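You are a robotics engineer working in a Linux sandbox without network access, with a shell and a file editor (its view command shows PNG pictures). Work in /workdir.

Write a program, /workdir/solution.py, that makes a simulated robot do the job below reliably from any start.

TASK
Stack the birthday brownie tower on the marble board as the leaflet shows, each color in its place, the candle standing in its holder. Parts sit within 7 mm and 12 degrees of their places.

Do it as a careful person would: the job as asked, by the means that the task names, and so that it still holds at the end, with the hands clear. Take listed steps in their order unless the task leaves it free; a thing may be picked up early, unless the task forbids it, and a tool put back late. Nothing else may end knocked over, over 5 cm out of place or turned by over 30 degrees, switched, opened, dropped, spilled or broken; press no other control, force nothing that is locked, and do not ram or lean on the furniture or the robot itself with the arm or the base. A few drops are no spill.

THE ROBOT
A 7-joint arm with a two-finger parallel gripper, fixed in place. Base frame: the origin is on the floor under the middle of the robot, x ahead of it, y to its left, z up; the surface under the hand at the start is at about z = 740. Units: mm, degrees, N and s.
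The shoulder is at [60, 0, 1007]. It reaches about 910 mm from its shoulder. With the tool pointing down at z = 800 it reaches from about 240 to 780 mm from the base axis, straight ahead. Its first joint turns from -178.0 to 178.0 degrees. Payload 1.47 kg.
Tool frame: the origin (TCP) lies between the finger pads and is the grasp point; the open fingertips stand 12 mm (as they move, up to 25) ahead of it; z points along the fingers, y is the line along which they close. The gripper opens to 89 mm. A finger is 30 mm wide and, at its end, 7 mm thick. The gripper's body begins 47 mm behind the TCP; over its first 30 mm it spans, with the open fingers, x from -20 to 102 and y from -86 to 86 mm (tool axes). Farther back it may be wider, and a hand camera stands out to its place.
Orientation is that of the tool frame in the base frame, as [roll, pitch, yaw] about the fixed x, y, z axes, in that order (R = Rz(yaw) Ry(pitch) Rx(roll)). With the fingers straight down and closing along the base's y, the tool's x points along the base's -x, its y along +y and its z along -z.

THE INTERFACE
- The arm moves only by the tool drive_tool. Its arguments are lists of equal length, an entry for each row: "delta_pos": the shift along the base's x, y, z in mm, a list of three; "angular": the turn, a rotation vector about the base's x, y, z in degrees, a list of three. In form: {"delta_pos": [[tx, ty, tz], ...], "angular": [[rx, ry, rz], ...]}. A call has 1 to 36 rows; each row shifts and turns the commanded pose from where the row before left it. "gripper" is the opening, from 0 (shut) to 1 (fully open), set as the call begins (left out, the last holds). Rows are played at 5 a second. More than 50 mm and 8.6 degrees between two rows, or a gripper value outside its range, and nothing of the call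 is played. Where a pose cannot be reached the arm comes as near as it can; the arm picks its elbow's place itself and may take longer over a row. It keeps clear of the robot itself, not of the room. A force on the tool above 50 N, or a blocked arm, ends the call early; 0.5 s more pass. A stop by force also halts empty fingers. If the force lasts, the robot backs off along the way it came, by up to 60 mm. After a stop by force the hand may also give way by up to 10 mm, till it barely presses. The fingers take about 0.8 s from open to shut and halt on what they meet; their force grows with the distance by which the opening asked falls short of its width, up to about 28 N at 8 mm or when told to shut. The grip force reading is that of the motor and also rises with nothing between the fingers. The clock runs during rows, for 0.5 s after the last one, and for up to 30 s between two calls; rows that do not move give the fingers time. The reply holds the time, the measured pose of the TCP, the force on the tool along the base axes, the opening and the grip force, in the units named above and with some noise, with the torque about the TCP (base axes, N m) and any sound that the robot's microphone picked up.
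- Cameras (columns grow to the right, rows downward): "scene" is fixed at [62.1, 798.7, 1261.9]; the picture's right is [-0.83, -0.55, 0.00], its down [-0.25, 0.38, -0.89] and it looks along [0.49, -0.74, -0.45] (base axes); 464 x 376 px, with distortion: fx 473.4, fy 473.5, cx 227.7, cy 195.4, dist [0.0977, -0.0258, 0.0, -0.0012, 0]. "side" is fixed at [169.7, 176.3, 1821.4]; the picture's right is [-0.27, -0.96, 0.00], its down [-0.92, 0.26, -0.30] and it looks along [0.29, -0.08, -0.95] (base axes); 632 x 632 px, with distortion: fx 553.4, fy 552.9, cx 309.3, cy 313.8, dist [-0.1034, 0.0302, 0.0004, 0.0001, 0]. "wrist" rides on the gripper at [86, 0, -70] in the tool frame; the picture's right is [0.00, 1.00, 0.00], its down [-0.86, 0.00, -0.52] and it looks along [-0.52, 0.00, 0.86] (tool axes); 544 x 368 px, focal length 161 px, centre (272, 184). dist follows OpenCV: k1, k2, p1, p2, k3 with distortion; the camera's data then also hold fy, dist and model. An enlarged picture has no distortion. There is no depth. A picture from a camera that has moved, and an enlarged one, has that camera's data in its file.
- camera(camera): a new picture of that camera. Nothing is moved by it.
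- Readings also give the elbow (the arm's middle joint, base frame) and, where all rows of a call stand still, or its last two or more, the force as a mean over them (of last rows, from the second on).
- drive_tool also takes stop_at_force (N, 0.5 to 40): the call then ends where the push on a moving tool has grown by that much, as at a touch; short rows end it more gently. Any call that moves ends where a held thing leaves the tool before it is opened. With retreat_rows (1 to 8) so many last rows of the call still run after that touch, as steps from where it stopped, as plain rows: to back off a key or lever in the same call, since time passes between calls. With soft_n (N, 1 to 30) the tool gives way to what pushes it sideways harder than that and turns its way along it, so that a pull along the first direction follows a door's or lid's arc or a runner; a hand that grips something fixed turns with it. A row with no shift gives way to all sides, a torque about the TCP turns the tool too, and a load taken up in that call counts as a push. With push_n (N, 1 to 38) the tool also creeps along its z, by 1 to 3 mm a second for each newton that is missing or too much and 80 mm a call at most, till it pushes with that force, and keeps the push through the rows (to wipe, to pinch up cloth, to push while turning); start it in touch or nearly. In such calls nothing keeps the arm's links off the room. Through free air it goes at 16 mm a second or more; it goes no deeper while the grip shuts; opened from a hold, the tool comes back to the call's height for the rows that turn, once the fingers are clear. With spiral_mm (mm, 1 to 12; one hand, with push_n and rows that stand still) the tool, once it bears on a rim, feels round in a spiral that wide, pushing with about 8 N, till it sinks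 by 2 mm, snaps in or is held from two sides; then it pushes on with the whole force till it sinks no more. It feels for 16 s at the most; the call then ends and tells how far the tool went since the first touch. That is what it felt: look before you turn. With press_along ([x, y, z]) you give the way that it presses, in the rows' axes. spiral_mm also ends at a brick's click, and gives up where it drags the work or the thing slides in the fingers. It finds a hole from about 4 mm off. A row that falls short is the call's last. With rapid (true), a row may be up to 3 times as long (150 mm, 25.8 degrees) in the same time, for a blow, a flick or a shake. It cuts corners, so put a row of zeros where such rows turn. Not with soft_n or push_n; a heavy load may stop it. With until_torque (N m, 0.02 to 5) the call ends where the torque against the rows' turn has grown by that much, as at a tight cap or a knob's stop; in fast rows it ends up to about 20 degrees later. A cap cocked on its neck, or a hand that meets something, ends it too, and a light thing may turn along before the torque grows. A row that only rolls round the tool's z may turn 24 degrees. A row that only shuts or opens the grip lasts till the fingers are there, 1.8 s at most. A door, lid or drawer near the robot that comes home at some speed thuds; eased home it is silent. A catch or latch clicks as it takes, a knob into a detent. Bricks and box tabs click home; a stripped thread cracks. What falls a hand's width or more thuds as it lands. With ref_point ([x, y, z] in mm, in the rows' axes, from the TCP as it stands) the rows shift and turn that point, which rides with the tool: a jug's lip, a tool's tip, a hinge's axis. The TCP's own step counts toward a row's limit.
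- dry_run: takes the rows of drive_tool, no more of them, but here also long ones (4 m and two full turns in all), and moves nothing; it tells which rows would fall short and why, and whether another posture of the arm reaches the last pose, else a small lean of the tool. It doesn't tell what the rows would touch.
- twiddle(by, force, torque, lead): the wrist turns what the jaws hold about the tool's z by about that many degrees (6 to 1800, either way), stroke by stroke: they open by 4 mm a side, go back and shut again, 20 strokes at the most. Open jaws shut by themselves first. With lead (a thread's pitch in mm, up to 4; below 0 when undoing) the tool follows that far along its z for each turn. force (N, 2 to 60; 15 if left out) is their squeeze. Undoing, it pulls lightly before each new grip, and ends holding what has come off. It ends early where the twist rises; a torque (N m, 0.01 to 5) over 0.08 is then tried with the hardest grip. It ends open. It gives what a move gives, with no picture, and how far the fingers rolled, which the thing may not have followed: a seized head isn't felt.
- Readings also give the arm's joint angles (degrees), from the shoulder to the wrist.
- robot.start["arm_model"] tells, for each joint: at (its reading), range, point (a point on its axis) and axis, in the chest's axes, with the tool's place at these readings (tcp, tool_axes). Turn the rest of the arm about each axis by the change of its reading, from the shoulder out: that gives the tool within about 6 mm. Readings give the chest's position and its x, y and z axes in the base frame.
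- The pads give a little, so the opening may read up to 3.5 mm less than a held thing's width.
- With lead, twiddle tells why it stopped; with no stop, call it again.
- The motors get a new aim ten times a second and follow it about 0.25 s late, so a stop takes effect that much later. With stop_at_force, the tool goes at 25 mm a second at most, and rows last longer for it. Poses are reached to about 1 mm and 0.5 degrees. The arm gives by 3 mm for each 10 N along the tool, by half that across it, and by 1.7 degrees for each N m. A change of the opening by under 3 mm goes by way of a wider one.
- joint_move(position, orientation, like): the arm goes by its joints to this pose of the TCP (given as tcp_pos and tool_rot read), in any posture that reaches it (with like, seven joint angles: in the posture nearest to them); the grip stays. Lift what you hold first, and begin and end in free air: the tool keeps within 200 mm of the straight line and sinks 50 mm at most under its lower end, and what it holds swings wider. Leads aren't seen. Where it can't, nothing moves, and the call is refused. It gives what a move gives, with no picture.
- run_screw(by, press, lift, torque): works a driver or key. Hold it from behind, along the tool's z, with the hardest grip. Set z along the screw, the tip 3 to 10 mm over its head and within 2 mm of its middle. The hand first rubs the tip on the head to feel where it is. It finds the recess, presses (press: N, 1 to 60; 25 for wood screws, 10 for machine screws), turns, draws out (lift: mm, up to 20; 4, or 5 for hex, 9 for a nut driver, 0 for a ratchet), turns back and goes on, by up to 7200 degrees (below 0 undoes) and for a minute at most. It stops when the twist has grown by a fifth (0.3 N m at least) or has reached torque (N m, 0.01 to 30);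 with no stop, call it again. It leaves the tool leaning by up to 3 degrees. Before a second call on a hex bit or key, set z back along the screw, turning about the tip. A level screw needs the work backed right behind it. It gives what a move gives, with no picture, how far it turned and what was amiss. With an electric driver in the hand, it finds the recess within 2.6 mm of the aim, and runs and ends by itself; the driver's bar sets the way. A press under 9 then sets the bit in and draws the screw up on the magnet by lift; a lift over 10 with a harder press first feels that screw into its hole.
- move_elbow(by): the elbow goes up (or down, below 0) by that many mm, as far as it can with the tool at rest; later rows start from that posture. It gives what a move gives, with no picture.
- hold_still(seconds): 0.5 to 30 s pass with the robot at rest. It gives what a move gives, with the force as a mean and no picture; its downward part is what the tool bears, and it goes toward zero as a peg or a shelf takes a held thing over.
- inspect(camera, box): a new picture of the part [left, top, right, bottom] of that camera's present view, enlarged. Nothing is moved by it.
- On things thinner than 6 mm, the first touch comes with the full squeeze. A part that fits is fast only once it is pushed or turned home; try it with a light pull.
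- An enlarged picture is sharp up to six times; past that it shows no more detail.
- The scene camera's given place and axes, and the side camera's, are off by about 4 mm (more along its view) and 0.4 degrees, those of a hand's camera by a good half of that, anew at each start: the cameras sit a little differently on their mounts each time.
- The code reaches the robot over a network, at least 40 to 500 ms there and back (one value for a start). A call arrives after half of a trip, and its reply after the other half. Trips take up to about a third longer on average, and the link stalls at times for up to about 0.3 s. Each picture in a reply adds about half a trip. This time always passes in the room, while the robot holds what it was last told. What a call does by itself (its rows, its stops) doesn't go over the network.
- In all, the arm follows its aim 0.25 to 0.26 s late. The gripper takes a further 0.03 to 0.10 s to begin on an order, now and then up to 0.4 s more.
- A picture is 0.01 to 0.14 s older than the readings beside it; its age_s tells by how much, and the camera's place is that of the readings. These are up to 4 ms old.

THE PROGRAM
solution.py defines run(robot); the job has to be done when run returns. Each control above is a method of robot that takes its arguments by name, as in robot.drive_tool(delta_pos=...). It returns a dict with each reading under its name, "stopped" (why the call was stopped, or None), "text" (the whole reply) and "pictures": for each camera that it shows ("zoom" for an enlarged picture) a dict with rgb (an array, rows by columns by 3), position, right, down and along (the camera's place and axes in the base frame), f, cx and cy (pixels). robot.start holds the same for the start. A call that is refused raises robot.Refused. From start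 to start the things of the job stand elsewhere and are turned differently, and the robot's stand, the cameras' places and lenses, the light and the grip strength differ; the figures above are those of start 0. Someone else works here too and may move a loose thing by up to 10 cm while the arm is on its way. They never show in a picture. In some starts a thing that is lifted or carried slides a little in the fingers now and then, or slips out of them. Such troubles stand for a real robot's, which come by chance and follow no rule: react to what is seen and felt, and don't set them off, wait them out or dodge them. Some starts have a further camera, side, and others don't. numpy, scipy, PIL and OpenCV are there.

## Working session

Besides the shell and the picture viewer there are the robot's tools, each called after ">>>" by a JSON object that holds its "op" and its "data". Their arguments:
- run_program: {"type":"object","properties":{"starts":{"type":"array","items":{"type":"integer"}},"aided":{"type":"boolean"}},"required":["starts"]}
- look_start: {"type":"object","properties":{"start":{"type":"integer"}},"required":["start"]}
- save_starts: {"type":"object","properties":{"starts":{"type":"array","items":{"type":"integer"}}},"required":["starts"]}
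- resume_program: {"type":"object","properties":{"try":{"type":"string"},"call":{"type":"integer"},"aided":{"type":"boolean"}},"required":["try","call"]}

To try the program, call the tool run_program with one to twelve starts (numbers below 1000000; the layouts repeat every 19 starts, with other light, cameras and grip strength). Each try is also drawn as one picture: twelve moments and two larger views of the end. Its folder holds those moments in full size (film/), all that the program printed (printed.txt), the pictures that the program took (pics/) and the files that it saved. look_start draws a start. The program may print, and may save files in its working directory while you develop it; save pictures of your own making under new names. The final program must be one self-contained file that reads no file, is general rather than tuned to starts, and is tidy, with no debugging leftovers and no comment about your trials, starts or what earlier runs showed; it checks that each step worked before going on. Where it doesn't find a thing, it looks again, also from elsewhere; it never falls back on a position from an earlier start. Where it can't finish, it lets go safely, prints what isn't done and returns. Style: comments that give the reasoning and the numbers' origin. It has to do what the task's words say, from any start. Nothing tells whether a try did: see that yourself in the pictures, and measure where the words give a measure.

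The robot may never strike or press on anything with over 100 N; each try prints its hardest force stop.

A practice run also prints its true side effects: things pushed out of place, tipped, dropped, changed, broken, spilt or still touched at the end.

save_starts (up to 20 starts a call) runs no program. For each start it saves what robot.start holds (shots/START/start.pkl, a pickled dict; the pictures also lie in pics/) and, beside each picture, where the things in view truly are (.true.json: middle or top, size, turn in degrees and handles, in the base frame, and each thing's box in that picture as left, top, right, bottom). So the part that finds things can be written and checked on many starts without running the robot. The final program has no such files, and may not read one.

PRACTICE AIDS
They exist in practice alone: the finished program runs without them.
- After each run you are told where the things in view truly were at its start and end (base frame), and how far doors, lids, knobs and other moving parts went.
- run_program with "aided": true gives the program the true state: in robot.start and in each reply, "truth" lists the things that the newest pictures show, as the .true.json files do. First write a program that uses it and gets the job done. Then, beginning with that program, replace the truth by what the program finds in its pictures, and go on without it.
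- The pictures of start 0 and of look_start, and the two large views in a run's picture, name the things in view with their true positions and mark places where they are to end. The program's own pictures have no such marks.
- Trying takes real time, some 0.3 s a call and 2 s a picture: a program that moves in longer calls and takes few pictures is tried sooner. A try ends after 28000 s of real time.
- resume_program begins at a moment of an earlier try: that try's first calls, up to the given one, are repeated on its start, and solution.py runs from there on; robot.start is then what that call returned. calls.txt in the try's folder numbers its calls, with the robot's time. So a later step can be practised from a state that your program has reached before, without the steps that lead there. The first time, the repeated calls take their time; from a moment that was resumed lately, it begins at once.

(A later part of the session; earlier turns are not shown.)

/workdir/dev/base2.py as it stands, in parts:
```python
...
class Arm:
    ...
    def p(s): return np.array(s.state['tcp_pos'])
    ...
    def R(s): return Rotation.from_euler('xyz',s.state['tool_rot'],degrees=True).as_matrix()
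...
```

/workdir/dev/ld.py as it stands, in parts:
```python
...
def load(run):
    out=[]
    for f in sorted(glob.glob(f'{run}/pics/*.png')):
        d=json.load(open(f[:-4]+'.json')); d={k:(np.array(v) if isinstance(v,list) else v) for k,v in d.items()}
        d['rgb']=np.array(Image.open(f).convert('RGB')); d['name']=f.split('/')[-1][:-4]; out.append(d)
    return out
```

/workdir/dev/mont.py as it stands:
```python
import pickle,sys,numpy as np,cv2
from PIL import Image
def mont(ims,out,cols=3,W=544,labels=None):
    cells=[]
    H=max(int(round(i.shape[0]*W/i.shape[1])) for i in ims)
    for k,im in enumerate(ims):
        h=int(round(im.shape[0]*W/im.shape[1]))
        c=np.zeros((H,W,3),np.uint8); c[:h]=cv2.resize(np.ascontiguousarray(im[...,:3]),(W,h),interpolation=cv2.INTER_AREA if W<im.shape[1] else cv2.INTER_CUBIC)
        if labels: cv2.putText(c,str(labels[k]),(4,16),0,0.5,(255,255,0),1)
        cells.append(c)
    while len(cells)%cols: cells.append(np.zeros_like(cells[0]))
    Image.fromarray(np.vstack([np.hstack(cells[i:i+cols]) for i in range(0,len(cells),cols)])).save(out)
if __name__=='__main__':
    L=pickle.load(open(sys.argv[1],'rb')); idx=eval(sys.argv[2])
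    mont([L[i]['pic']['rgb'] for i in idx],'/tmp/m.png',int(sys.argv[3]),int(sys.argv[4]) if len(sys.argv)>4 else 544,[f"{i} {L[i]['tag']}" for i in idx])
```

View /tmp/m1.png

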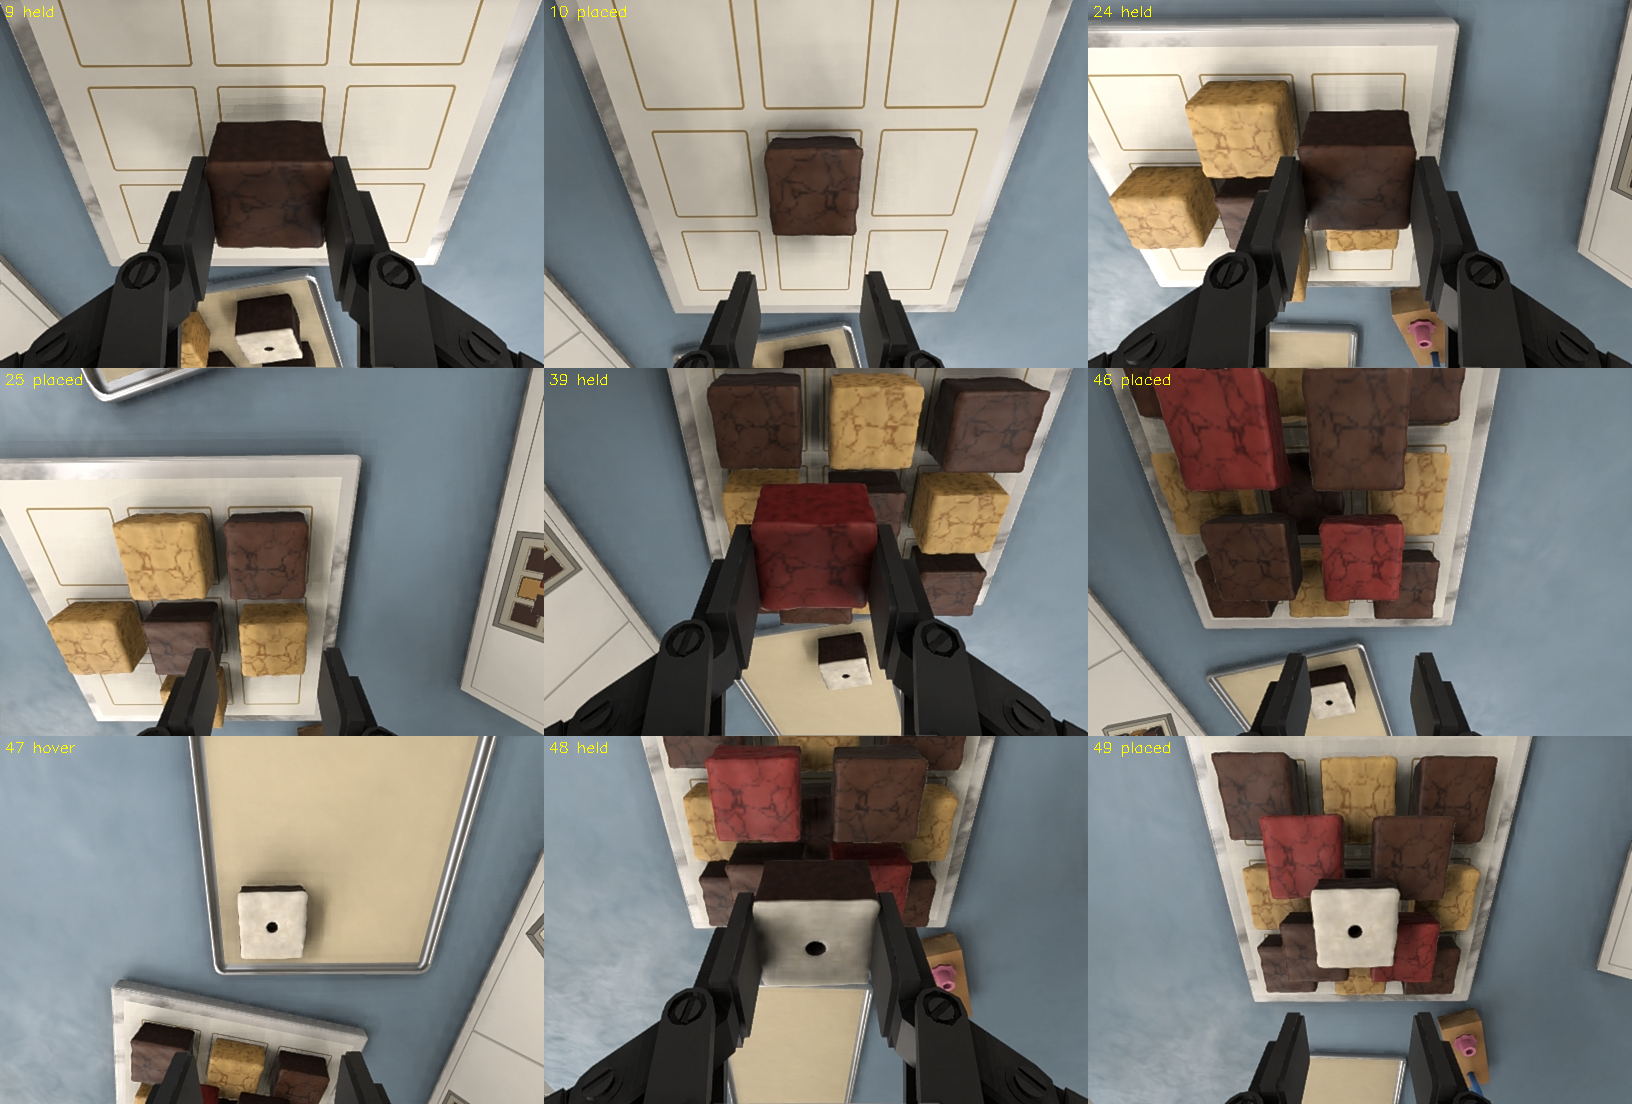

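View /tmp/m.png

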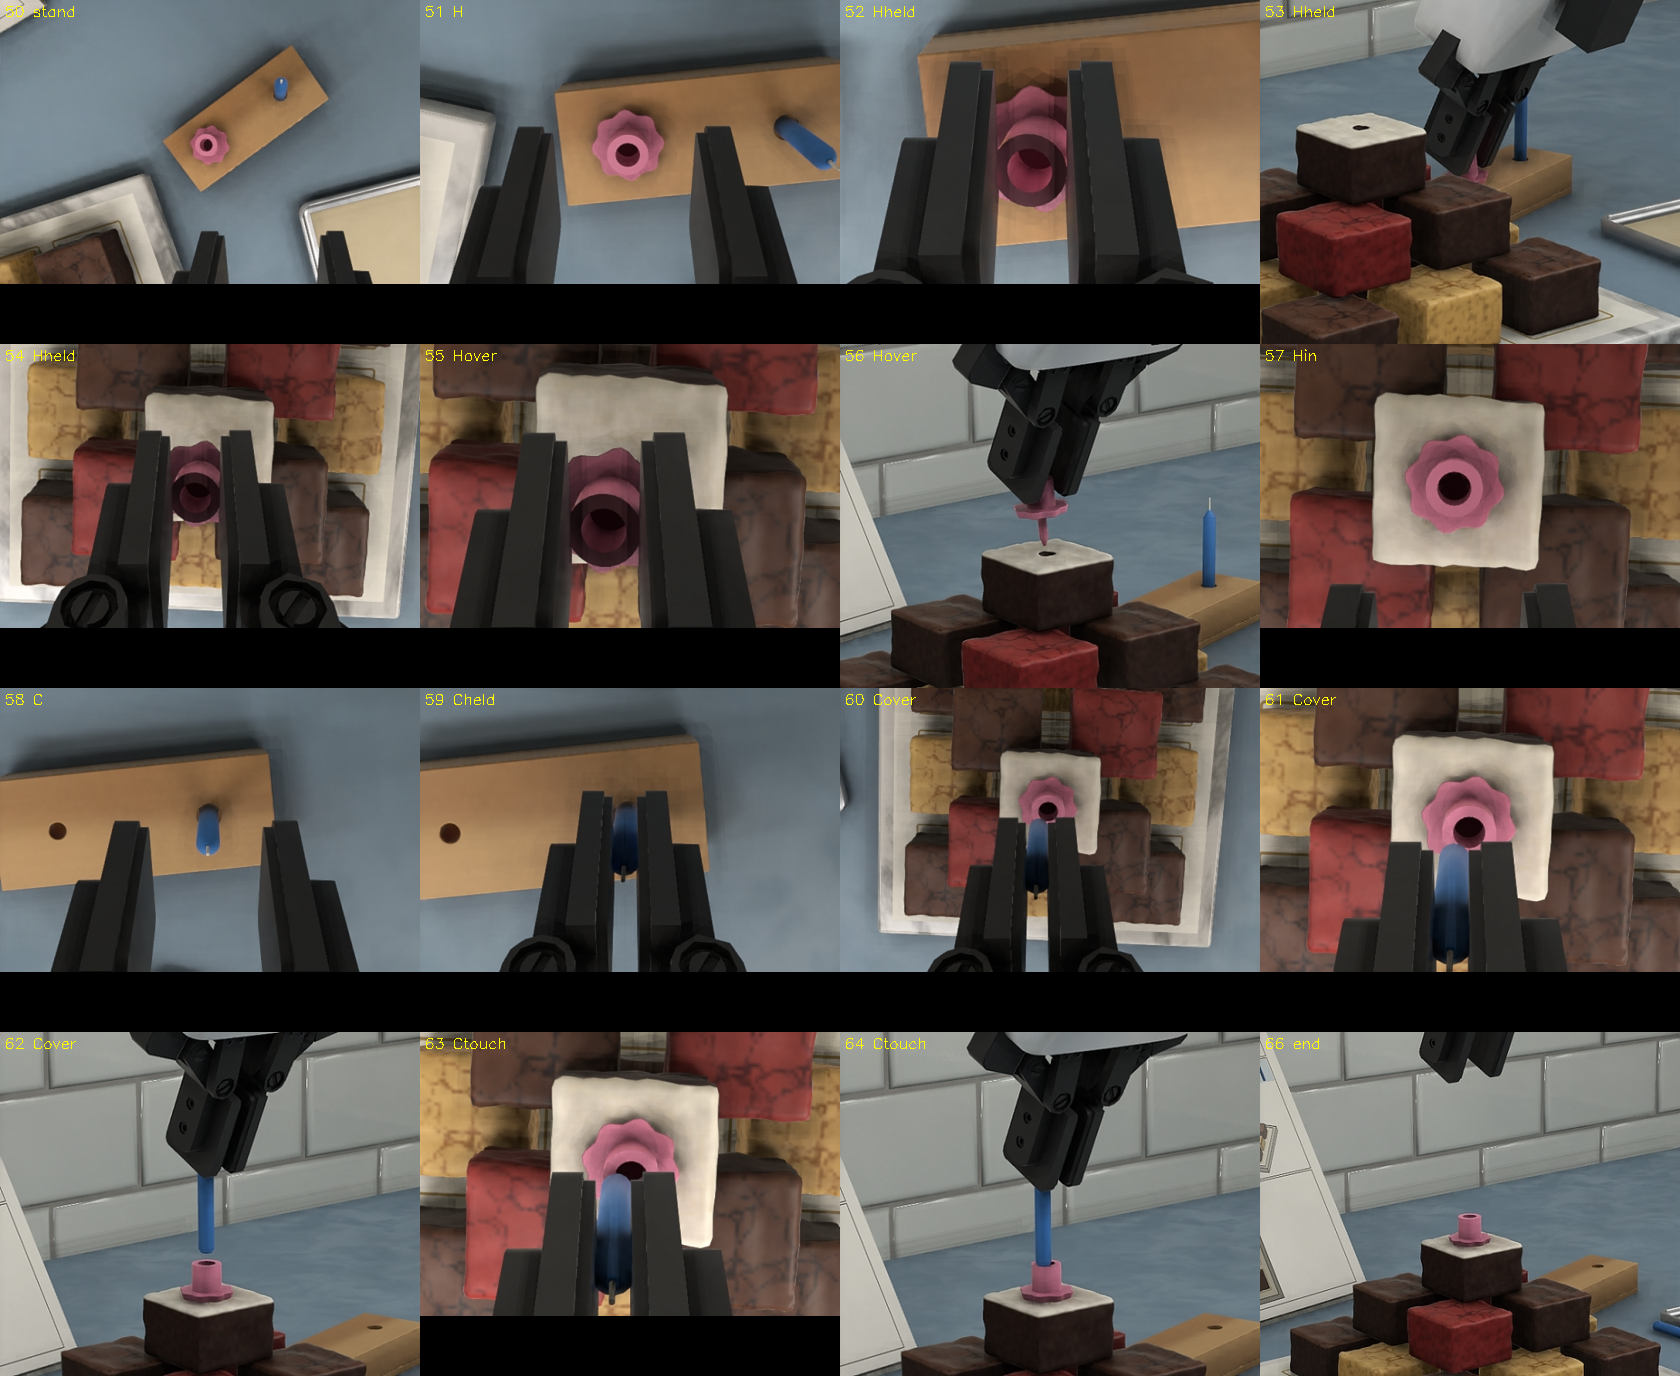

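```bash
cd /workdir; python3 - <<'E'
import pickle,json,glob,numpy as np
np.set_printoptions(suppress=True,linewidth=200)
for s in range(19):
    d=pickle.load(open(f'shots/{s}/start.pkl','rb')); p=d['pictures']
    T={}
    for f in glob.glob(f'shots/{s}/**/*.true.json',recursive=True):
        j=json.load(open(f)); j=j if isinstance(j,list) else j.get('things',j)
        for t in j: T[(t['name'],tuple(t['centre']))]=t
    r=max(np.hypot(*k[1][:2]) for k in T if 'holder' not in k[0])
    print(s,np.round(d['tcp_pos']),np.round(d['chest position']),np.round(p['scene']['position']),np.round(p['scene']['along'],2),round(p['scene']['f']),p['scene']['rgb'].shape[:2],p['wrist']['f'],p['wrist']['rgb'].shape[:2],round(r),{k[1][2] for k in T})
print(p['scene'].keys(),p['wrist'].keys())
E
cat runs/008_start22/printed.txt runs/008_start24/printed.txt runs/008_start26/printed.txt | cut -c1-250
```

```text
0 [ 402. -229. 1049.] [   0.   -0. 1007.] [  62.  799. 1262.] [ 0.49 -0.74 -0.45] 473 (376, 464) 161.2 (368, 544) 734 {762.0, 749.0, 758.0}
1 [ 446.   63. 1083.] [  -0.   -0. 1007.] [ -81.  724. 1109.] [ 0.66 -0.7  -0.27] 513 (376, 464) 161.2 (368, 544) 718 {762.0, 749.0, 758.0}
2 [444. 131. 986.] [   0.   -0. 1007.] [ -92. -646. 1244.] [ 0.66  0.62 -0.42] 411 (376, 464) 161.2 (368, 544) 721 {762.0, 749.0, 758.0}
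3 [454. 281. 985.] [  -0.    0. 1007.] [  76. 1155. 1256.] [ 0.36 -0.87 -0.33] 513 (376, 464) 161.2 (368, 544) 691 {762.0, 749.0, 758.0}
4 [ 344. -318. 1037.] [   0.    0. 1007.] [  71.  750. 1267.] [ 0.5  -0.73 -0.46] 437 (376, 464) 161.2 (368, 544) 690 {762.0, 749.0, 758.0}
5 [ 453.  -97. 1012.] [  -0.   -0. 1007.] [ 343.  852. 1295.] [ 0.25 -0.82 -0.52] 428 (376, 464) 161.2 (368, 544) 727 {762.0, 749.0, 758.0}
6 [ 437. -152. 1016.] [   0.   -0. 1007.] [ -38.  680. 1274.] [ 0.63 -0.62 -0.46] 495 (376, 464) 161.2 (368, 544) 711 {762.0, 749.0, 758.0}
7 [ 458.  -66. 1037.] [  -0.   -0. 1007.] [-112.  666. 1094.] [ 0.74 -0.63 -0.25] 513 (376, 464) 161.2 (368, 544) 739 {762.0, 749.0, 758.0}
8 [ 448.   78. 1076.] [   0.    0. 1007.] [ -29. -662. 1192.] [ 0.62  0.69 -0.38] 424 (376, 464) 161.2 (368, 544) 753 {762.0, 749.0, 758.0}
9 [ 452.  101. 1018.] [   0.    0. 1007.] [-108.  596. 1088.] [ 0.74 -0.62 -0.26] 395 (376, 464) 161.2 (368, 544) 744 {762.0, 749.0, 758.0}
10 [ 452. -102. 1060.] [   0.    0. 1007.] [ -20.  704. 1290.] [ 0.58 -0.66 -0.48] 445 (376, 464) 161.2 (368, 544) 660 {762.0, 749.0, 758.0}
11 [ 408. -129. 1068.] [   0.    0. 1007.] [-164.  599. 1177.] [ 0.76 -0.56 -0.34] 466 (376, 464) 161.2 (368, 544) 647 {762.0, 749.0, 758.0}
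12 [ 390.  226. 1051.] [   0.    0. 1007.] [  74.  727. 1272.] [ 0.53 -0.71 -0.46] 424 (376, 464) 161.2 (368, 544) 755 {762.0, 749.0, 758.0}
13 [ 434.   17. 1022.] [   0.    0. 1007.] [ -22.  685. 1299.] [ 0.58 -0.66 -0.48] 438 (376, 464) 161.2 (368, 544) 732 {762.0, 749.0, 758.0}
14 [ 456.  278. 1025.] [  -0.   -0. 1007.] [  -7. -741. 1077.] [ 0.59  0.77 -0.24] 423 (376, 464) 161.2 (368, 544) 743 {762.0, 749.0, 758.0}
15 [ 452. -284. 1015.] [   0.   -0. 1007.] [ 229.  838. 1089.] [ 0.39 -0.88 -0.27] 484 (376, 464) 161.2 (368, 544) 778 {762.0, 749.0, 758.0}
16 [448.  78. 991.] [  -0.   -0. 1007.] [  -2. 1122. 1354.] [ 0.48 -0.79 -0.39] 513 (376, 464) 161.2 (368, 544) 758 {762.0, 749.0, 758.0}
17 [ 447.  122. 1020.] [  -0.    0. 1007.] [  62. -727. 1219.] [ 0.49  0.76 -0.43] 450 (376, 464) 161.2 (368, 544) 773 {762.0, 749.0, 758.0}
18 [330. 242. 988.] [   0.   -0. 1007.] [-124. -540. 1257.] [ 0.7   0.57 -0.43] 388 (376, 464) 161.2 (368, 544) 760 {762.0, 749.0, 758.0}
dict_keys(['position', 'right', 'down', 'along', 'f', 'cx', 'cy', 'fy', 'dist', 'model', 'age_s', 'rgb']) dict_keys(['position', 'right', 'down', 'along', 'f', 'cx', 'cy', 'age_s', 'rgb'])
SLID 1 14 [-0.1, 1.6, -0.4] 0
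STOP 29.1 [670.0, 30.4, 831.6] stopped in row 8: the held thing left the tool; the commanded pose is now the measured one
LOST 2 blo [632. 228. 758.] [([648.0, 146.0, 754.0], 0)] False
SLID 3 14 [0.6, -1.9, 0.0] 1
MISS 6 fud [ 550. -266.  758.] [([517.0, -221.0, 758.0], 0)] False
SLID 7 7 [-0.5, 1.4, 1.6] 0
SLID 12 14 [0.8, -0.1, -0.3] 1
SLID 13 14 [-0.0, 2.7, -0.2] 0
SLID 14 7 [-2.0, -1.1, 0.5] 0
H 12.6 [-0.8, -1.4, 0.9] 4
C 6.9 [0.7, -0.8, 0.7] 51
SLID 5 14 [-1.9, 0.2, -1.3] 0
SLID 8 7 [-0.4, -0.7, 4.8] 0
SLID 12 14 [0.3, -2.1, -0.1] 0
H 12.8 [1.0, 0.1, 0.4] 0
C 7.0 [-0.9, -0.4, 0.9] 48
SLID 3 14 [1.1, -2.4, -0.1] 0
SLID 4 14 [-0.1, 0.6, 3.2] 1
SLID 7 7 [0.2, 0.2, 4.7] 2
H 12.9 [-0.4, -1.1, -0.1] 1
C 6.4 [1.6, -2.1, -11.8] 40
```

```bash
cd /workdir; cat > /tmp/h.py <<'E'
import pickle,numpy as np,cv2,sys,itertools
sys.path.insert(0,'dev')
from mont import mont
from scipy.spatial.transform import Rotation as Rot
L=pickle.load(open('runs/007_start9/log.pkl','rb'))
C=np.array(list(itertools.product((0,1),repeat=3)))
def boxes(w):
    h=w/2; tip=np.interp(w,[0,12,42,50,60,89],[25,25.3,24,23.2,21.2,12.5]); B=[]
    for s in(1,-1):
        B+=[((-15,15),(s*h,s*(h+7)),(tip-7.5,tip)),((-15,15),(s*h,s*(h+14)),(tip-40,tip-7.5)),((-20,20),(s*h,s*(h+25)),(tip-55,tip-32)),((-20,20),(0,s*(h+42)),(-47,tip-50))]
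    return B
ims=[]
for i in (0,9,52,56,53,64):
    l=L[i]; p=l['pic']; im=p['rgb'].copy(); R=Rot.from_euler('xyz',l['st']['tool_rot'],degrees=True).as_matrix()
    for b in boxes(l['st']['gripper_width'])+([((-20,102),(-86,86),(-77,-47))] if i in(56,53,64) else []):
        P=np.array(b)[np.arange(3),C]@R.T+l['st']['tcp_pos']
        v=(P-p['position'])@np.array([p['right'],p['down'],p['along']]).T; u=v[:,:2]/v[:,2:]*p['f']+[p['cx'],p['cy']]
        cv2.polylines(im,[cv2.convexHull(u.astype(np.int32))],True,(0,255,0),1)
    ims.append(cv2.LUT(im,(255*(np.arange(256)/255)**.6).astype(np.uint8)))
mont(ims,'/tmp/m.png',3,544)
E
python3 /tmp/h.py; ls runs/007_start9/film | head -20
```

```text
00_0s.png
01_21s.png
02_51s.png
03_70s.png
04_98s.png
05_122s.png
06_156s.png
07_186s.png
08_235s.png
09_282s.png
10_359s.png
11_403s.png
```

View /tmp/m.png

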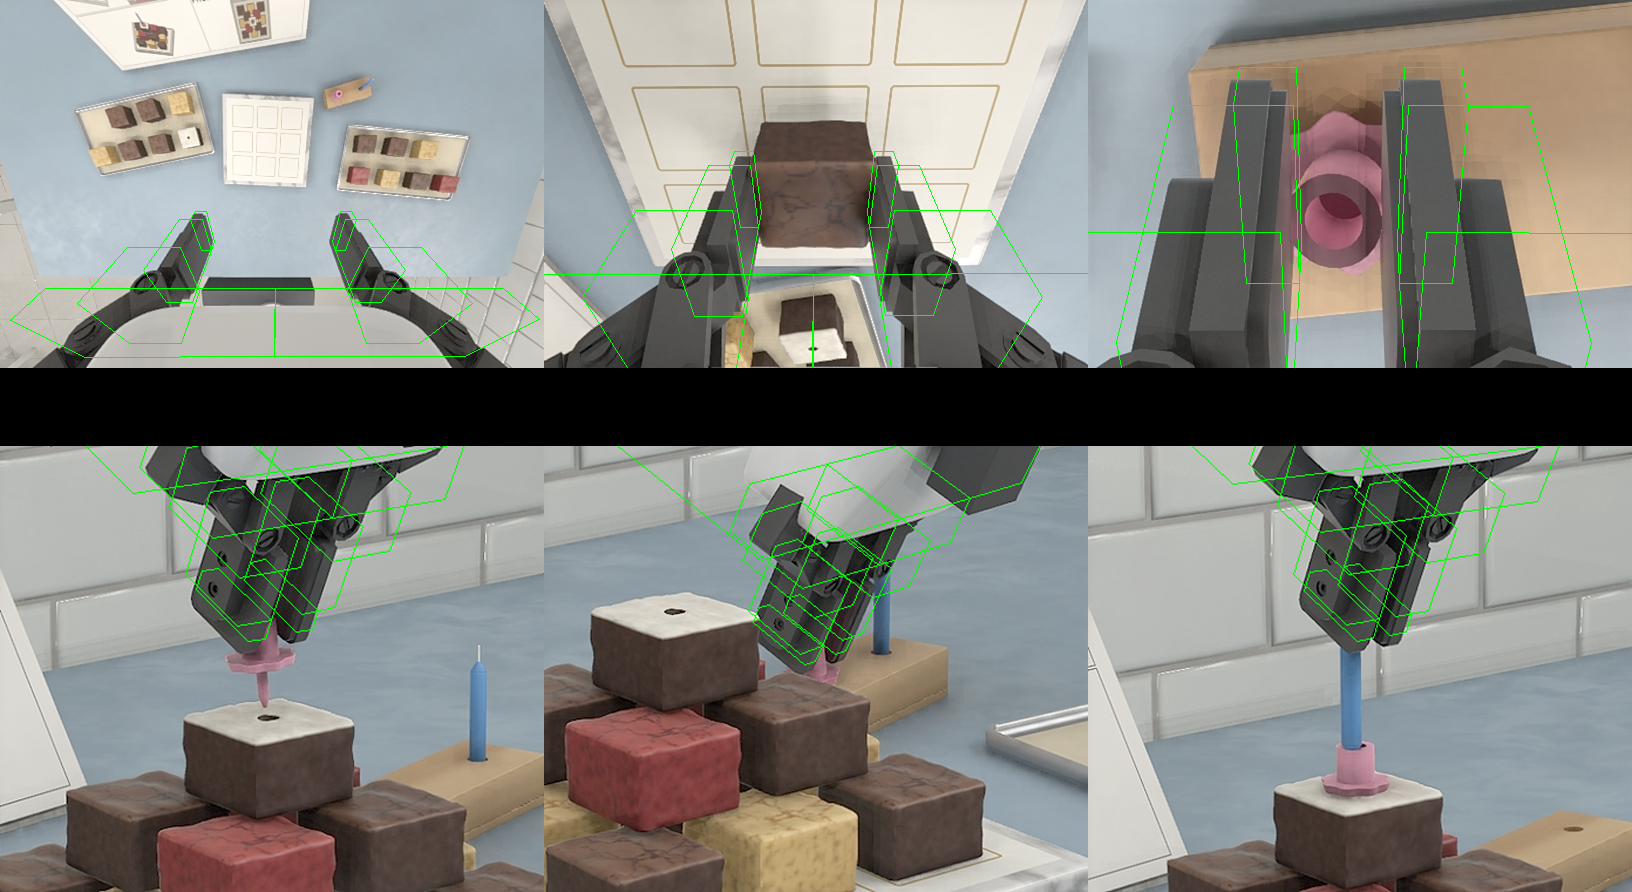

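```bash
mkdir -p /workdir/src; cd /workdir; cat > src/a_shapes.py <<'E'
"""Stacks the birthday brownie tower on the marble board, with holder and candle.

The program keeps a model of everything on the table as simple solids. It places each
solid by fitting its outline to the colours in the pictures, plans the hand's way against
the same solids, and always does the first step of the leaflet that the model shows as
not done. So a thing that was moved or has slipped is simply found and fetched again.

Units: mm, degrees, N. A pose of the hand is [x, y, z, yaw, tilt]: at yaw 0 the fingers
close along y with the camera on the far side, and tilt swings the fingertips towards
the camera's side. The line of closing is always level.
"""
import copy
import itertools

import cv2
import numpy as np
from scipy.ndimage import map_coordinates
from scipy.optimize import least_squares, minimize
from scipy.spatial.transform import Rotation

X, Y, Z = np.eye(3)
CORNERS = np.array(list(itertools.product((-1.0, 1.0), repeat=3)))


class Mishap(Exception):
    """A step did not turn out as planned; the text says what was seen or felt."""


# ---------------------------------------------------------------- geometry

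def turn(vector):
    """Rotation matrix of a rotation vector in degrees."""
    return cv2.Rodrigues(np.radians(np.asarray(vector, float)))[0]


def attitude(yaw, tilt):
    return turn(Z * yaw) @ turn(Y * -tilt) @ np.diag([1.0, -1.0, -1.0])


def heading(yaw):
    return turn(Z * yaw)[:, 0]


def bearing(vector):
    return np.degrees(np.arctan2(vector[1], vector[0]))


def wrap(angle, period=360):
    return (angle + period / 2) % period - period / 2


def raised(pose, height):
    return pose + [0, 0, height, 0, 0]


def apart(a, b):
    """Level distance between two points."""
    return np.hypot(a[0] - b[0], a[1] - b[1])


def block(half, bevel=0.0, level=0.0):
    """Corner points of a block with bevelled edges."""
    return np.vstack([CORNERS * (np.array(half) - bevel * (1 - axis)) for axis in (X, Y, Z)]) + Z * level


def lathe(*rings):
    """Points of a convex round solid, from (radius, level) pairs."""
    return np.array([heading(a) * radius + Z * level for radius, level in rings for a in range(0, 360, 20)])


def gap(ours, theirs):
    """Least gap between two lists of boxes (centre, axes, half size), by separating axes."""
    pairs = np.indices((len(ours), len(theirs))).reshape(2, -1)
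    (ca, ra, ha), (cb, rb, hb) = ([np.array(field)[index] for field in zip(*boxes)]
                                  for boxes, index in zip((ours, theirs), pairs))
    rows_a, rows_b = ra.transpose(0, 2, 1), rb.transpose(0, 2, 1)
    crossed = np.cross(rows_a[:, :, None], rows_b[:, None]).reshape(-1, 9, 3)
    axes = np.concatenate([rows_a, rows_b, crossed], axis=1)
    length = np.linalg.norm(axes, axis=2)
    room = (abs(axes @ (cb - ca)[..., None]) - abs(axes @ ra) @ ha[..., None] - abs(axes @ rb) @ hb[..., None])[..., 0]
    return np.where(length > 0.01, room / (length + 1e-9), -np.inf).max(axis=1).min()


# ---------------------------------------------------------------- the things

# Sizes of the kit, as measured in enlarged pictures.
SIDE, HIGH = 42.0, 28.0         # a square
PITCH, CELL = 57.0, 47.0        # the gold outlines on the board
SQUARE_HALF = (SIDE / 2, SIDE / 2, HIGH / 2)
SQUARE = block(SQUARE_HALF, bevel=1.8)
SQUARES = ("fudge", "blondie", "red", "iced")
PINS = ("holder", "candle")

# For each kind: half its size, and its convex parts with their colours. The origin is the
# middle and z is up. The holder's flange has its underside at the origin.
KINDS = {
    "fudge": (SQUARE_HALF, [("brown", SQUARE)]),
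    "blondie": (SQUARE_HALF, [("yellow", SQUARE)]),
    "red": (SQUARE_HALF, [("red", SQUARE)]),
    "iced": (SQUARE_HALF, [("brown", SQUARE), ("white", block((20.5, 20.5, 0.3), level=13.7))]),
    "holder": ((11, 11, 15), [("pink", lathe((0.6, -15), (2, -10), (2, 0))),
                              ("pink", lathe((10.4, 0), (10.4, 2.5))),
                              ("pink", lathe((6.5, 2.5), (6.5, 15)))]),
    "candle": ((3.5, 3.5, 30), [("blue", lathe((2.5, -30), (3.5, -29), (3.5, 27), (1.5, 30)))]),
    "hole": ((3.7, 3.7, 0), [("dark", lathe((3.7, 0)))]),
    "stand": ((50, 20, 11), [("yellow", block((50, 20, 11)))]),
    "board": ((105, 105, 9), [("white", block((105, 105, 9)))]),
    "leaflet": ((3, 210, 148.5), [("white", block((1, 210, 148.5)))]),
}
LEAFLET_LEAN = 30

# The leaflet's steps 2 to 6 in their order: kind, steps of the grid away from the robot
# and to its left, layer.
PLAN = [("fudge", 0, 0, 0),
        ("blondie", 1, 0, 0), ("blondie", -1, 0, 0), ("blondie", 0, 1, 0), ("blondie", 0, -1, 0),
        ("fudge", 1, 1, 0), ("fudge", 1, -1, 0), ("fudge", -1, 1, 0), ("fudge", -1, -1, 0),
        ("fudge", 0.5, 0.5, 1), ("red", 0.5, -0.5, 1), ("fudge", -0.5, -0.5, 1), ("red", -0.5, 0.5, 1),
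        ("iced", 0, 0, 2)]


class Body:
    """A thing of some kind at some place."""

    def __init__(self, kind, centre, axes=np.eye(3), floor=-np.inf):
        self.kind, self.centre, self.axes = kind, np.array(centre, float), axes
        self.half = np.array(KINDS[kind][0], float)
        self.floor = floor      # what is below this level is stuck in a hole, out of sight
        self.match = 0.0        # of the last fit: overlap of outline and colour, 0 to 1
        self.seen = 0.0         # of the last fit: the share of the outline that was in sight
        self.sure = False       # whether it is known how it lies

    def moved(self, shift, spin=(0, 0, 0)):
        other = copy.copy(self)
        other.centre, other.axes = self.centre + shift, turn(spin) @ self.axes
        return other

    def become(self, other):
        vars(self).update(vars(other))

    def parts(self):
        return [(colour, np.maximum(points @ self.axes.T + self.centre, [-np.inf, -np.inf, self.floor]))
                for colour, points in KINDS[self.kind][1]]

    def along(self, level):
        """The point on its own upright axis at this level."""
        return self.centre + self.axes[:, 2] * level

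    @property
    def box(self):
        return self.centre, self.axes, self.half

    @property
    def top(self):
        return self.centre[2] + abs(self.axes[2]) @ self.half

    @property
    def bottom(self):
        return max(2 * self.centre[2] - self.top, self.floor)

    @property
    def yaw(self):
        return bearing(self.axes[:, 0])

    @property
    def lean(self):
        """Angle from upright. A plain square is the same either way up."""
        up = self.axes[2, 2]
        return np.degrees(np.arccos(min(1.0, up if self.kind in ("iced",) + PINS else abs(up))))


def fingertip(width):
    """How far the fingertips stand ahead of the TCP (felt by touching the table)."""
    return np.interp(width, [0, 12, 42, 50, 60, 89], [25, 25.3, 24, 23.2, 21.2, 12.5])


def hand_boxes(position, axes, width):
    """The hand as boxes: those that the wrist camera can see, and those behind it."""
    tip, inner = fingertip(width), width / 2
    finger = [(15, 0, 7, tip - 42, tip),            # blade
              (10, 0, 14, tip - 42, tip - 7.5),     # rib on its back
              (15, 2, 22, tip - 55, tip - 30),      # knuckle
              (15, 6, 45, -47, tip - 50)]           # link
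    spans = [((-x, side * (inner + y0), z0), (x, side * (inner + y1), z1))
             for x, y0, y1, z0, z1 in finger for side in (1, -1)]
    spans.append(((-20, -45, -55), (20, 45, -38)))  # palm
    behind = [((-20, -86, -77), (102, 86, -47)), ((-50, -60, -260), (110, 60, -77))]
    return [[(position + axes @ np.mean(span, axis=0), axes, abs(np.subtract(*span)) / 2) for span in group]
            for group in (spans, behind)]


E
cat > src/b_sight.py <<'E'
# ---------------------------------------------------------------- sight

# Colours, taken relative to the board's white paper so that light and colour cast drop out:
# u = log(red / green), v = log(green / blue), light = log(red). Each limit lies midway
# between the colours it parts (table u -0.17, v -0.14; parchment 0.05, 0.15; fudge 0.11 to
# 0.36, up to 0.2; blondie and wood 0.2, 0.4; red 0.5 and more, 0; pink 0.6, -0.3; candle
# -0.7, -0.6). A pixel has the colour where all the margins are above zero.
COLOURS = {
    "brown": lambda u, v, light: (u - 0.07, 0.47 - u, 0.6 * u + 0.1 - v, v + 0.12, (-0.5 - light) / 4),
    "yellow": lambda u, v, light: (u - 0.09, 0.5 - u, v - 0.23, v - 0.6 * u - 0.1),
    "red": lambda u, v, light: (u - 0.45, v + 0.17),
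    "white": lambda u, v, light: (u + 0.08, 0.1 - u, v + 0.08, 0.085 - v, (light + 1.1) / 4),
    "pink": lambda u, v, light: (u - 0.22, -0.1 - v),
    "blue": lambda u, v, light: ((-0.75 - u - v) / 2,),
    "dark": lambda u, v, light: ((-1.3 - light) / 8,),
}
SOFTNESS = 0.04     # about the grain of u and v in dark places

# Ways in which a fit may shift (first three) and turn a body, each with its first step.
SLIDE = [[4, 0, 0, 0, 0, 0], [0, 4, 0, 0, 0, 0]]
RISE = [[0, 0, 4, 0, 0, 0]]
SPIN = [[0, 0, 0, 0, 0, 8]]
TIP = [[0, 0, 0, 8, 0, 0], [0, 0, 0, 0, 8, 0]]


class View:
    """A picture with its camera's place. The camera's axes are the rows right, down, along."""

    def __init__(self, picture, position, axes, white, hand=()):
        self.rgb = cv2.GaussianBlur(picture["rgb"].astype(np.float32), (0, 0), 0.8)
        self.position, self.axes, self.white, self.hand = position, axes, white, hand
        self.f = picture["f"]
        self.middle = np.array([picture["cx"], picture["cy"]]) - 0.5    # pixel centres are at whole numbers
        self.maps = {}

    def project(self, points):
        local = (points - self.position) @ self.axes.T
        return local[..., :2] / np.maximum(local[..., 2:], 1.0) * self.f + self.middle

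    def cast(self, pixels, level):
        """Where the rays through these pixels meet a level plane."""
        rays = np.c_[(pixels - self.middle) / self.f, np.ones(len(pixels))] @ self.axes
        return self.position + rays * ((level - self.position[2]) / rays[:, 2:])

    def scale(self, point):
        """Pixels to the mm at this point."""
        return self.f / max((point - self.position) @ self.axes[2], 20.0)

    def sample(self, image, points):
        """The image's values where these points show; 0 outside the picture."""
        pixels = self.project(points)
        return map_coordinates(image, [pixels[..., 1], pixels[..., 0]], order=1)

    def logs(self):
        red, green, blue = np.moveaxis(np.log((self.rgb + 4) / (self.white + 4)), 2, 0).astype(np.float32)
        return red - green, green - blue, red

    def colour(self, name):
        """+1 where a pixel has that colour, -1 where it has not."""
        if name not in self.maps:
            self.maps[name] = np.clip(np.min(COLOURS[name](*self.logs()), axis=0) / SOFTNESS, -1, 1)
        return self.maps[name]

    def cover(self, solids, margin=0.0):
        """Mask of the pixels that these convex solids cover, widened by a margin in mm."""
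        mask = np.zeros(self.rgb.shape[:2], np.uint8)
        for points in solids:
            # What lies behind the camera is cut off, 10 mm in front of the lens.
            depth = (points - self.position) @ self.axes[2] - 10
            i, j = np.nonzero((depth[:, None] > 0) & (depth <= 0))
            cuts = points[i] + (points[j] - points[i]) * (depth[i] / (depth[i] - depth[j]))[:, None]
            points = np.vstack([points[depth > 0], cuts])
            if len(points):
                hull = cv2.convexHull(np.rint(self.project(points)).astype(np.int32))
                cv2.fillConvexPoly(mask, hull, 1)
                cv2.polylines(mask, [hull], True, 1, int(np.clip(2 * margin * self.scale(points.mean(axis=0)), 1, 60)))
        return mask > 0

    def evidence(self, name, others, body=None):
        """The colour's map, cleared where it says nothing about the body: on the hand, on
        other things of that colour, and where things in front may hide it."""
        def in_front(other):
            nearer = np.linalg.norm(other.centre - self.position) < np.linalg.norm(body.centre - self.position)
            return other.top > body.bottom + 4 and (nearer or other.bottom > body.top - 4)

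        votes = self.colour(name).copy()
        fronts = [other for other in others if body is not None and in_front(other)]
        hidden = self.cover([points for other in fronts for _, points in other.parts()], 1)
        votes[hidden] = np.maximum(votes[hidden], 0)
        # The leaflet is printed in all the colours.
        votes[self.cover([points for other in others for colour, points in other.parts()
                          if colour == name or other.kind == "leaflet"], 2) & (votes > 0)] = 0
        votes[self.cover([CORNERS * half @ axes.T + centre for centre, axes, half in self.hand], 0.3)] = 0
        return votes


class Window:
    """The part of a view round one body, resampled so that every fit costs about the same."""
    SIZE = 160

    def __init__(self, view, body, others, margin):
        self.view = view
        self.colours = sorted({colour for colour, _ in KINDS[body.kind][1]})
        pixels = view.project(np.vstack([points for _, points in body.parts()]))
        limit = view.rgb.shape[1::-1]
        low, high = np.clip(pixels.min(axis=0), 0, limit), np.clip(pixels.max(axis=0), 0, limit)
        span = max(high - low) + 2 * margin * view.scale(body.centre)
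        self.corner, self.zoom = (low + high - span) / 2, self.SIZE / span
        warp = np.c_[np.eye(2), -self.corner] * self.zoom
        self.votes = np.dstack([cv2.warpAffine(view.evidence(name, others, body), warp, (self.SIZE, self.SIZE))
                                for name in self.colours])
        self.area = max(self.paint(body).sum(), 100.0)

    def paint(self, body):
        """The body as it would show, a layer for each colour, the nearer parts on top."""
        canvas = np.zeros(self.votes.shape, np.uint8)
        parts = body.parts()
        if len(self.colours) > 1:
            parts.sort(key=lambda part: -np.linalg.norm(part[1].mean(axis=0) - self.view.position))
        for colour, points in parts:
            sixteenths = (self.view.project(points) - self.corner) * self.zoom * 16
            cv2.fillConvexPoly(canvas, cv2.convexHull(sixteenths.astype(np.int32)),
                               [255 * (name == colour) for name in self.colours], cv2.LINE_AA, 4)
        return canvas * np.float32(1 / 255)

    def score(self, body):
        return np.vdot(self.paint(body), self.votes) / self.area

    def tally(self, body):
        """Areas: coloured inside the outline, in sight inside it, coloured just outside it."""
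        inside = self.paint(body)
        reach = 2 * int(max(2, 6 * self.view.scale(body.centre) * self.zoom)) + 1
        whole = inside.sum(axis=2)
        ring = (cv2.dilate(whole, np.ones((reach, reach))) - whole)[..., None]
        coloured = np.maximum(self.votes, 0)
        return np.array([(inside * coloured).sum(), (inside * abs(self.votes)).sum(), (ring * coloured).sum()]) / self.area


def fit(guesses, views, others, freedoms, margin=15, stiffness=0.001):
    """Moves a body till its outline best covers its colour in all the views, and returns the
    best outcome of these first guesses. The stiffness keeps it where the views can't tell."""
    windows = [Window(view, guesses[0], others, margin) for view in views]
    freedoms = np.array(freedoms, float)

    def settle(guess, size, fineness):
        def placed(steps):
            return guess.moved(*np.split(steps @ freedoms, 2))

        def cost(steps):
            body = placed(steps)
            return stiffness * steps @ steps - np.mean([window.score(body) for window in windows])

        steps = np.zeros(len(freedoms))
        for spread in size:     # a fresh simplex gets the search out of a narrow valley
            simplex = steps + spread * np.vstack([np.zeros_like(steps), np.eye(len(steps))])
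            best = minimize(cost, steps, method="Nelder-Mead",
                            options={"initial_simplex": simplex, "xatol": fineness, "fatol": 1.0})
            steps = best.x
        return best.fun, placed(steps)

    if len(guesses) > 1:
        guesses = [min((settle(guess, [1.5], 0.15) for guess in guesses), key=lambda outcome: outcome[0])[1]]
    body = settle(guesses[0], [1.0, -0.4], 0.02)[1]
    coloured, in_sight, spilt = np.mean([window.tally(body) for window in windows], axis=0)
    body.match, body.seen = coloured / (in_sight + spilt + 1e-6), in_sight
    return body


def peaks(views, colours, others, size, levels):
    """Yields the places where all views show a patch of these colours, best first."""
    cell = 3.0
    grid = np.stack(np.meshgrid(np.arange(330, 1000, cell), np.arange(-620, 620, cell), 0.0, indexing="ij"), -1)[:, :, 0]
    votes = [np.max([view.evidence(name, others) for name in colours], axis=0) for view in views]
    width = int(size / cell) | 1
    layers = []
    for level in levels:
        total = sum(cv2.remap(vote, view.project(grid + Z * level).astype(np.float32), None, cv2.INTER_LINEAR)
                    for view, vote in zip(views, votes))
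        # Rays through like things in a row also meet in the air, so the lower place counts more.
        layers.append(cv2.blur(total / len(views), (width, width)) - 0.002 * (level - levels[0]))
    layers = np.array(layers)
    while layers.max() > 0.05:
        k, i, j = np.unravel_index(layers.argmax(), layers.shape)
        yield grid[i, j] + Z * levels[k]
        layers[:, np.linalg.norm(grid - grid[i, j], axis=2) < 30] = -1


def find_board(view, table):
    """The board is the white square frame, 210 mm across, with no white just outside it."""
    cell = 4.0
    grid = np.stack(np.meshgrid(np.arange(250, 1000, cell), np.arange(-450, 450, cell), table + 18.0, indexing="ij"), -1)[:, :, 0]
    white = view.sample(view.colour("white"), grid)
    offsets = (np.moveaxis(np.indices((81, 81)), 0, 2) - 40) * cell
    outcomes = []
    for yaw in range(-45, 45, 5):
        ring = abs(offsets @ turn(Z * yaw)[:2, :2]).max(axis=2)
        frame, outside = (ring > 82) & (ring < 102), (ring > 108) & (ring < 118)
        score = cv2.filter2D(white, -1, frame / frame.sum() - outside / outside.sum())
        outcomes.append((score.max(), yaw, score.argmax()))
    _, yaw, index = max(outcomes)
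    return fit([Body("board", grid.reshape(-1, 3)[index] - Z * 9, turn(Z * yaw))], [view], [], SLIDE + SPIN)


def grid_marks():
    """Points on the gold outlines and the directions across them, in the board's frame."""
    cells, sides = (-PITCH, 0, PITCH), (-CELL / 2, CELL / 2)
    marks = np.array([(a + side, b + step, 9) for a in cells for b in cells for side in sides for step in range(-16, 17, 8)])
    return np.vstack([marks, marks[:, [1, 0, 2]]]), np.repeat([X, Y], len(marks), axis=0)


def find_marks(view, board):
    """Finds the gold outlines near where the board should have them: (which marks, pixels)."""
    marks, across = grid_marks()
    offsets = np.arange(-16, 16.01, 0.25)
    lines = marks[:, None] + across[:, None] * offsets[:, None]
    gold = view.logs()[1]
    gold[view.cover([CORNERS * half @ axes.T + centre for centre, axes, half in view.hand], 3)] = np.nan
    profile = np.mean([view.sample(gold, (lines + np.cross(across, Z)[:, None] * step) @ board.axes.T + board.centre)
                       for step in (-3, -1.5, 0, 1.5, 3)], axis=0)
    # A line is yellower than the paper 2 mm to either side of it.
    ridge = np.nan_to_num(profile - np.maximum(np.roll(profile, 8, 1), np.roll(profile, -8, 1))).clip(0)
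    ridge[:, abs(offsets) > 14] = 0
    # Lines are only 10 mm apart, so all of one direction first vote on a common shift.
    for group in (across[:, 0] == 1, across[:, 1] == 1):
        common = offsets[np.convolve(ridge[group].sum(axis=0), np.hanning(13), "same").argmax()]
        ridge[group] *= abs(offsets - common) < 4
    found = ridge.max(axis=1) > 0.04
    weights = (ridge - 0.3 * ridge.max(axis=1, keepdims=True)).clip(0)[found]
    spots = marks[found] + across[found] * (weights @ offsets / weights.sum(axis=1))[:, None]
    return found, view.project(spots @ board.axes.T + board.centre)


def paper_colour(view, board):
    spots = np.array([(a, b, 9) for a in np.arange(-70, 71, 7) for b in np.arange(-70, 71, 7)]) @ board.axes.T + board.centre
    return np.array([np.median(view.sample(view.rgb[..., k], spots)) for k in range(3)])


E
cat > src/c_arm.py <<'E'
# ---------------------------------------------------------------- the arm

class Arm:
    """Moves the hand through poses and takes its pictures."""
    OPEN = 89.0
    HOME = np.array([430.0, 0.0, 1020.0, 0.0, 0.0])

    def __init__(self, robot):
        self.robot, self.state = robot, robot.start
        picture = robot.start["pictures"]["wrist"]
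        # The wrist camera in the tool's frame; calibrating corrects both.
        self.lens = self.axes.T @ (picture["position"] - self.position)
        self.sight = Rotation.from_matrix(self.camera_axes(picture) @ self.axes).as_matrix()
        self.white = {}
        self.aim = self.HOME.copy()
        self.aim_axes = attitude(*self.aim[3:])

    @staticmethod
    def camera_axes(picture):
        return np.array([picture["right"], picture["down"], picture["along"]])

    @property
    def position(self):
        return np.array(self.state["tcp_pos"], float)

    @property
    def axes(self):
        return Rotation.from_euler("xyz", self.state["tool_rot"], degrees=True).as_matrix()

    @property
    def width(self):
        return self.state["gripper_width"]

    def unfold(self):
        """Goes to the posture with the elbow up and the last joint in the middle of its range."""
        self.state = self.robot.joint_move(position=self.HOME[:3].tolist(), orientation=[180, 0, 0],
                                           like=[0, -10, 0, 125, 0, 65, 0])

    def waypoints(self, targets, step, swing):
        poses = [self.aim]
        for target, length in zip(targets, np.broadcast_to(step, len(targets))):
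            change = target - poses[-1]
            count = int(np.ceil(max(np.linalg.norm(change[:3]) / length, np.linalg.norm(change[3:]) / swing, 1)))
            poses += list(poses[-1] + change * np.arange(1, count + 1)[:, None] / count)
        return poses[1:]

    def rows(self, poses):
        axes = [self.aim_axes] + [attitude(*pose[3:]) for pose in poses]
        return {"delta_pos": np.diff([self.aim] + poses, axis=0)[:, :3].tolist(),
                "angular": [Rotation.from_matrix(b @ a.T).as_rotvec(degrees=True).tolist() for a, b in zip(axes, axes[1:])]}

    def can_reach(self, targets):
        return not self.robot.dry_run(**self.rows(self.waypoints(targets, 150, 30)[:36])).get("would fall short")

    def move(self, *targets, step=45, rest=2, opening=None, feel=None):
        """Goes through these poses in straight lines; step is the mm a row, for all or for each.
        With feel (N) it stops at a touch and then returns True."""
        poses = self.waypoints(targets, step, 8)
        poses += [(poses or [self.aim])[-1]] * rest     # the arm follows late and needs these rows to settle
        options = {} if opening is None else {"gripper": opening / self.OPEN}
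        if feel:
            options["stop_at_force"] = feel
        for first in range(0, len(poses), 36):
            batch = poses[first:first + 36]
            self.state = self.robot.drive_tool(**self.rows(batch), **options)
            self.aim, self.aim_axes = batch[-1].copy(), attitude(*batch[-1][3:])
            stopped = self.state["stopped"]
            if stopped:
                touched = feel and "as was asked" in stopped
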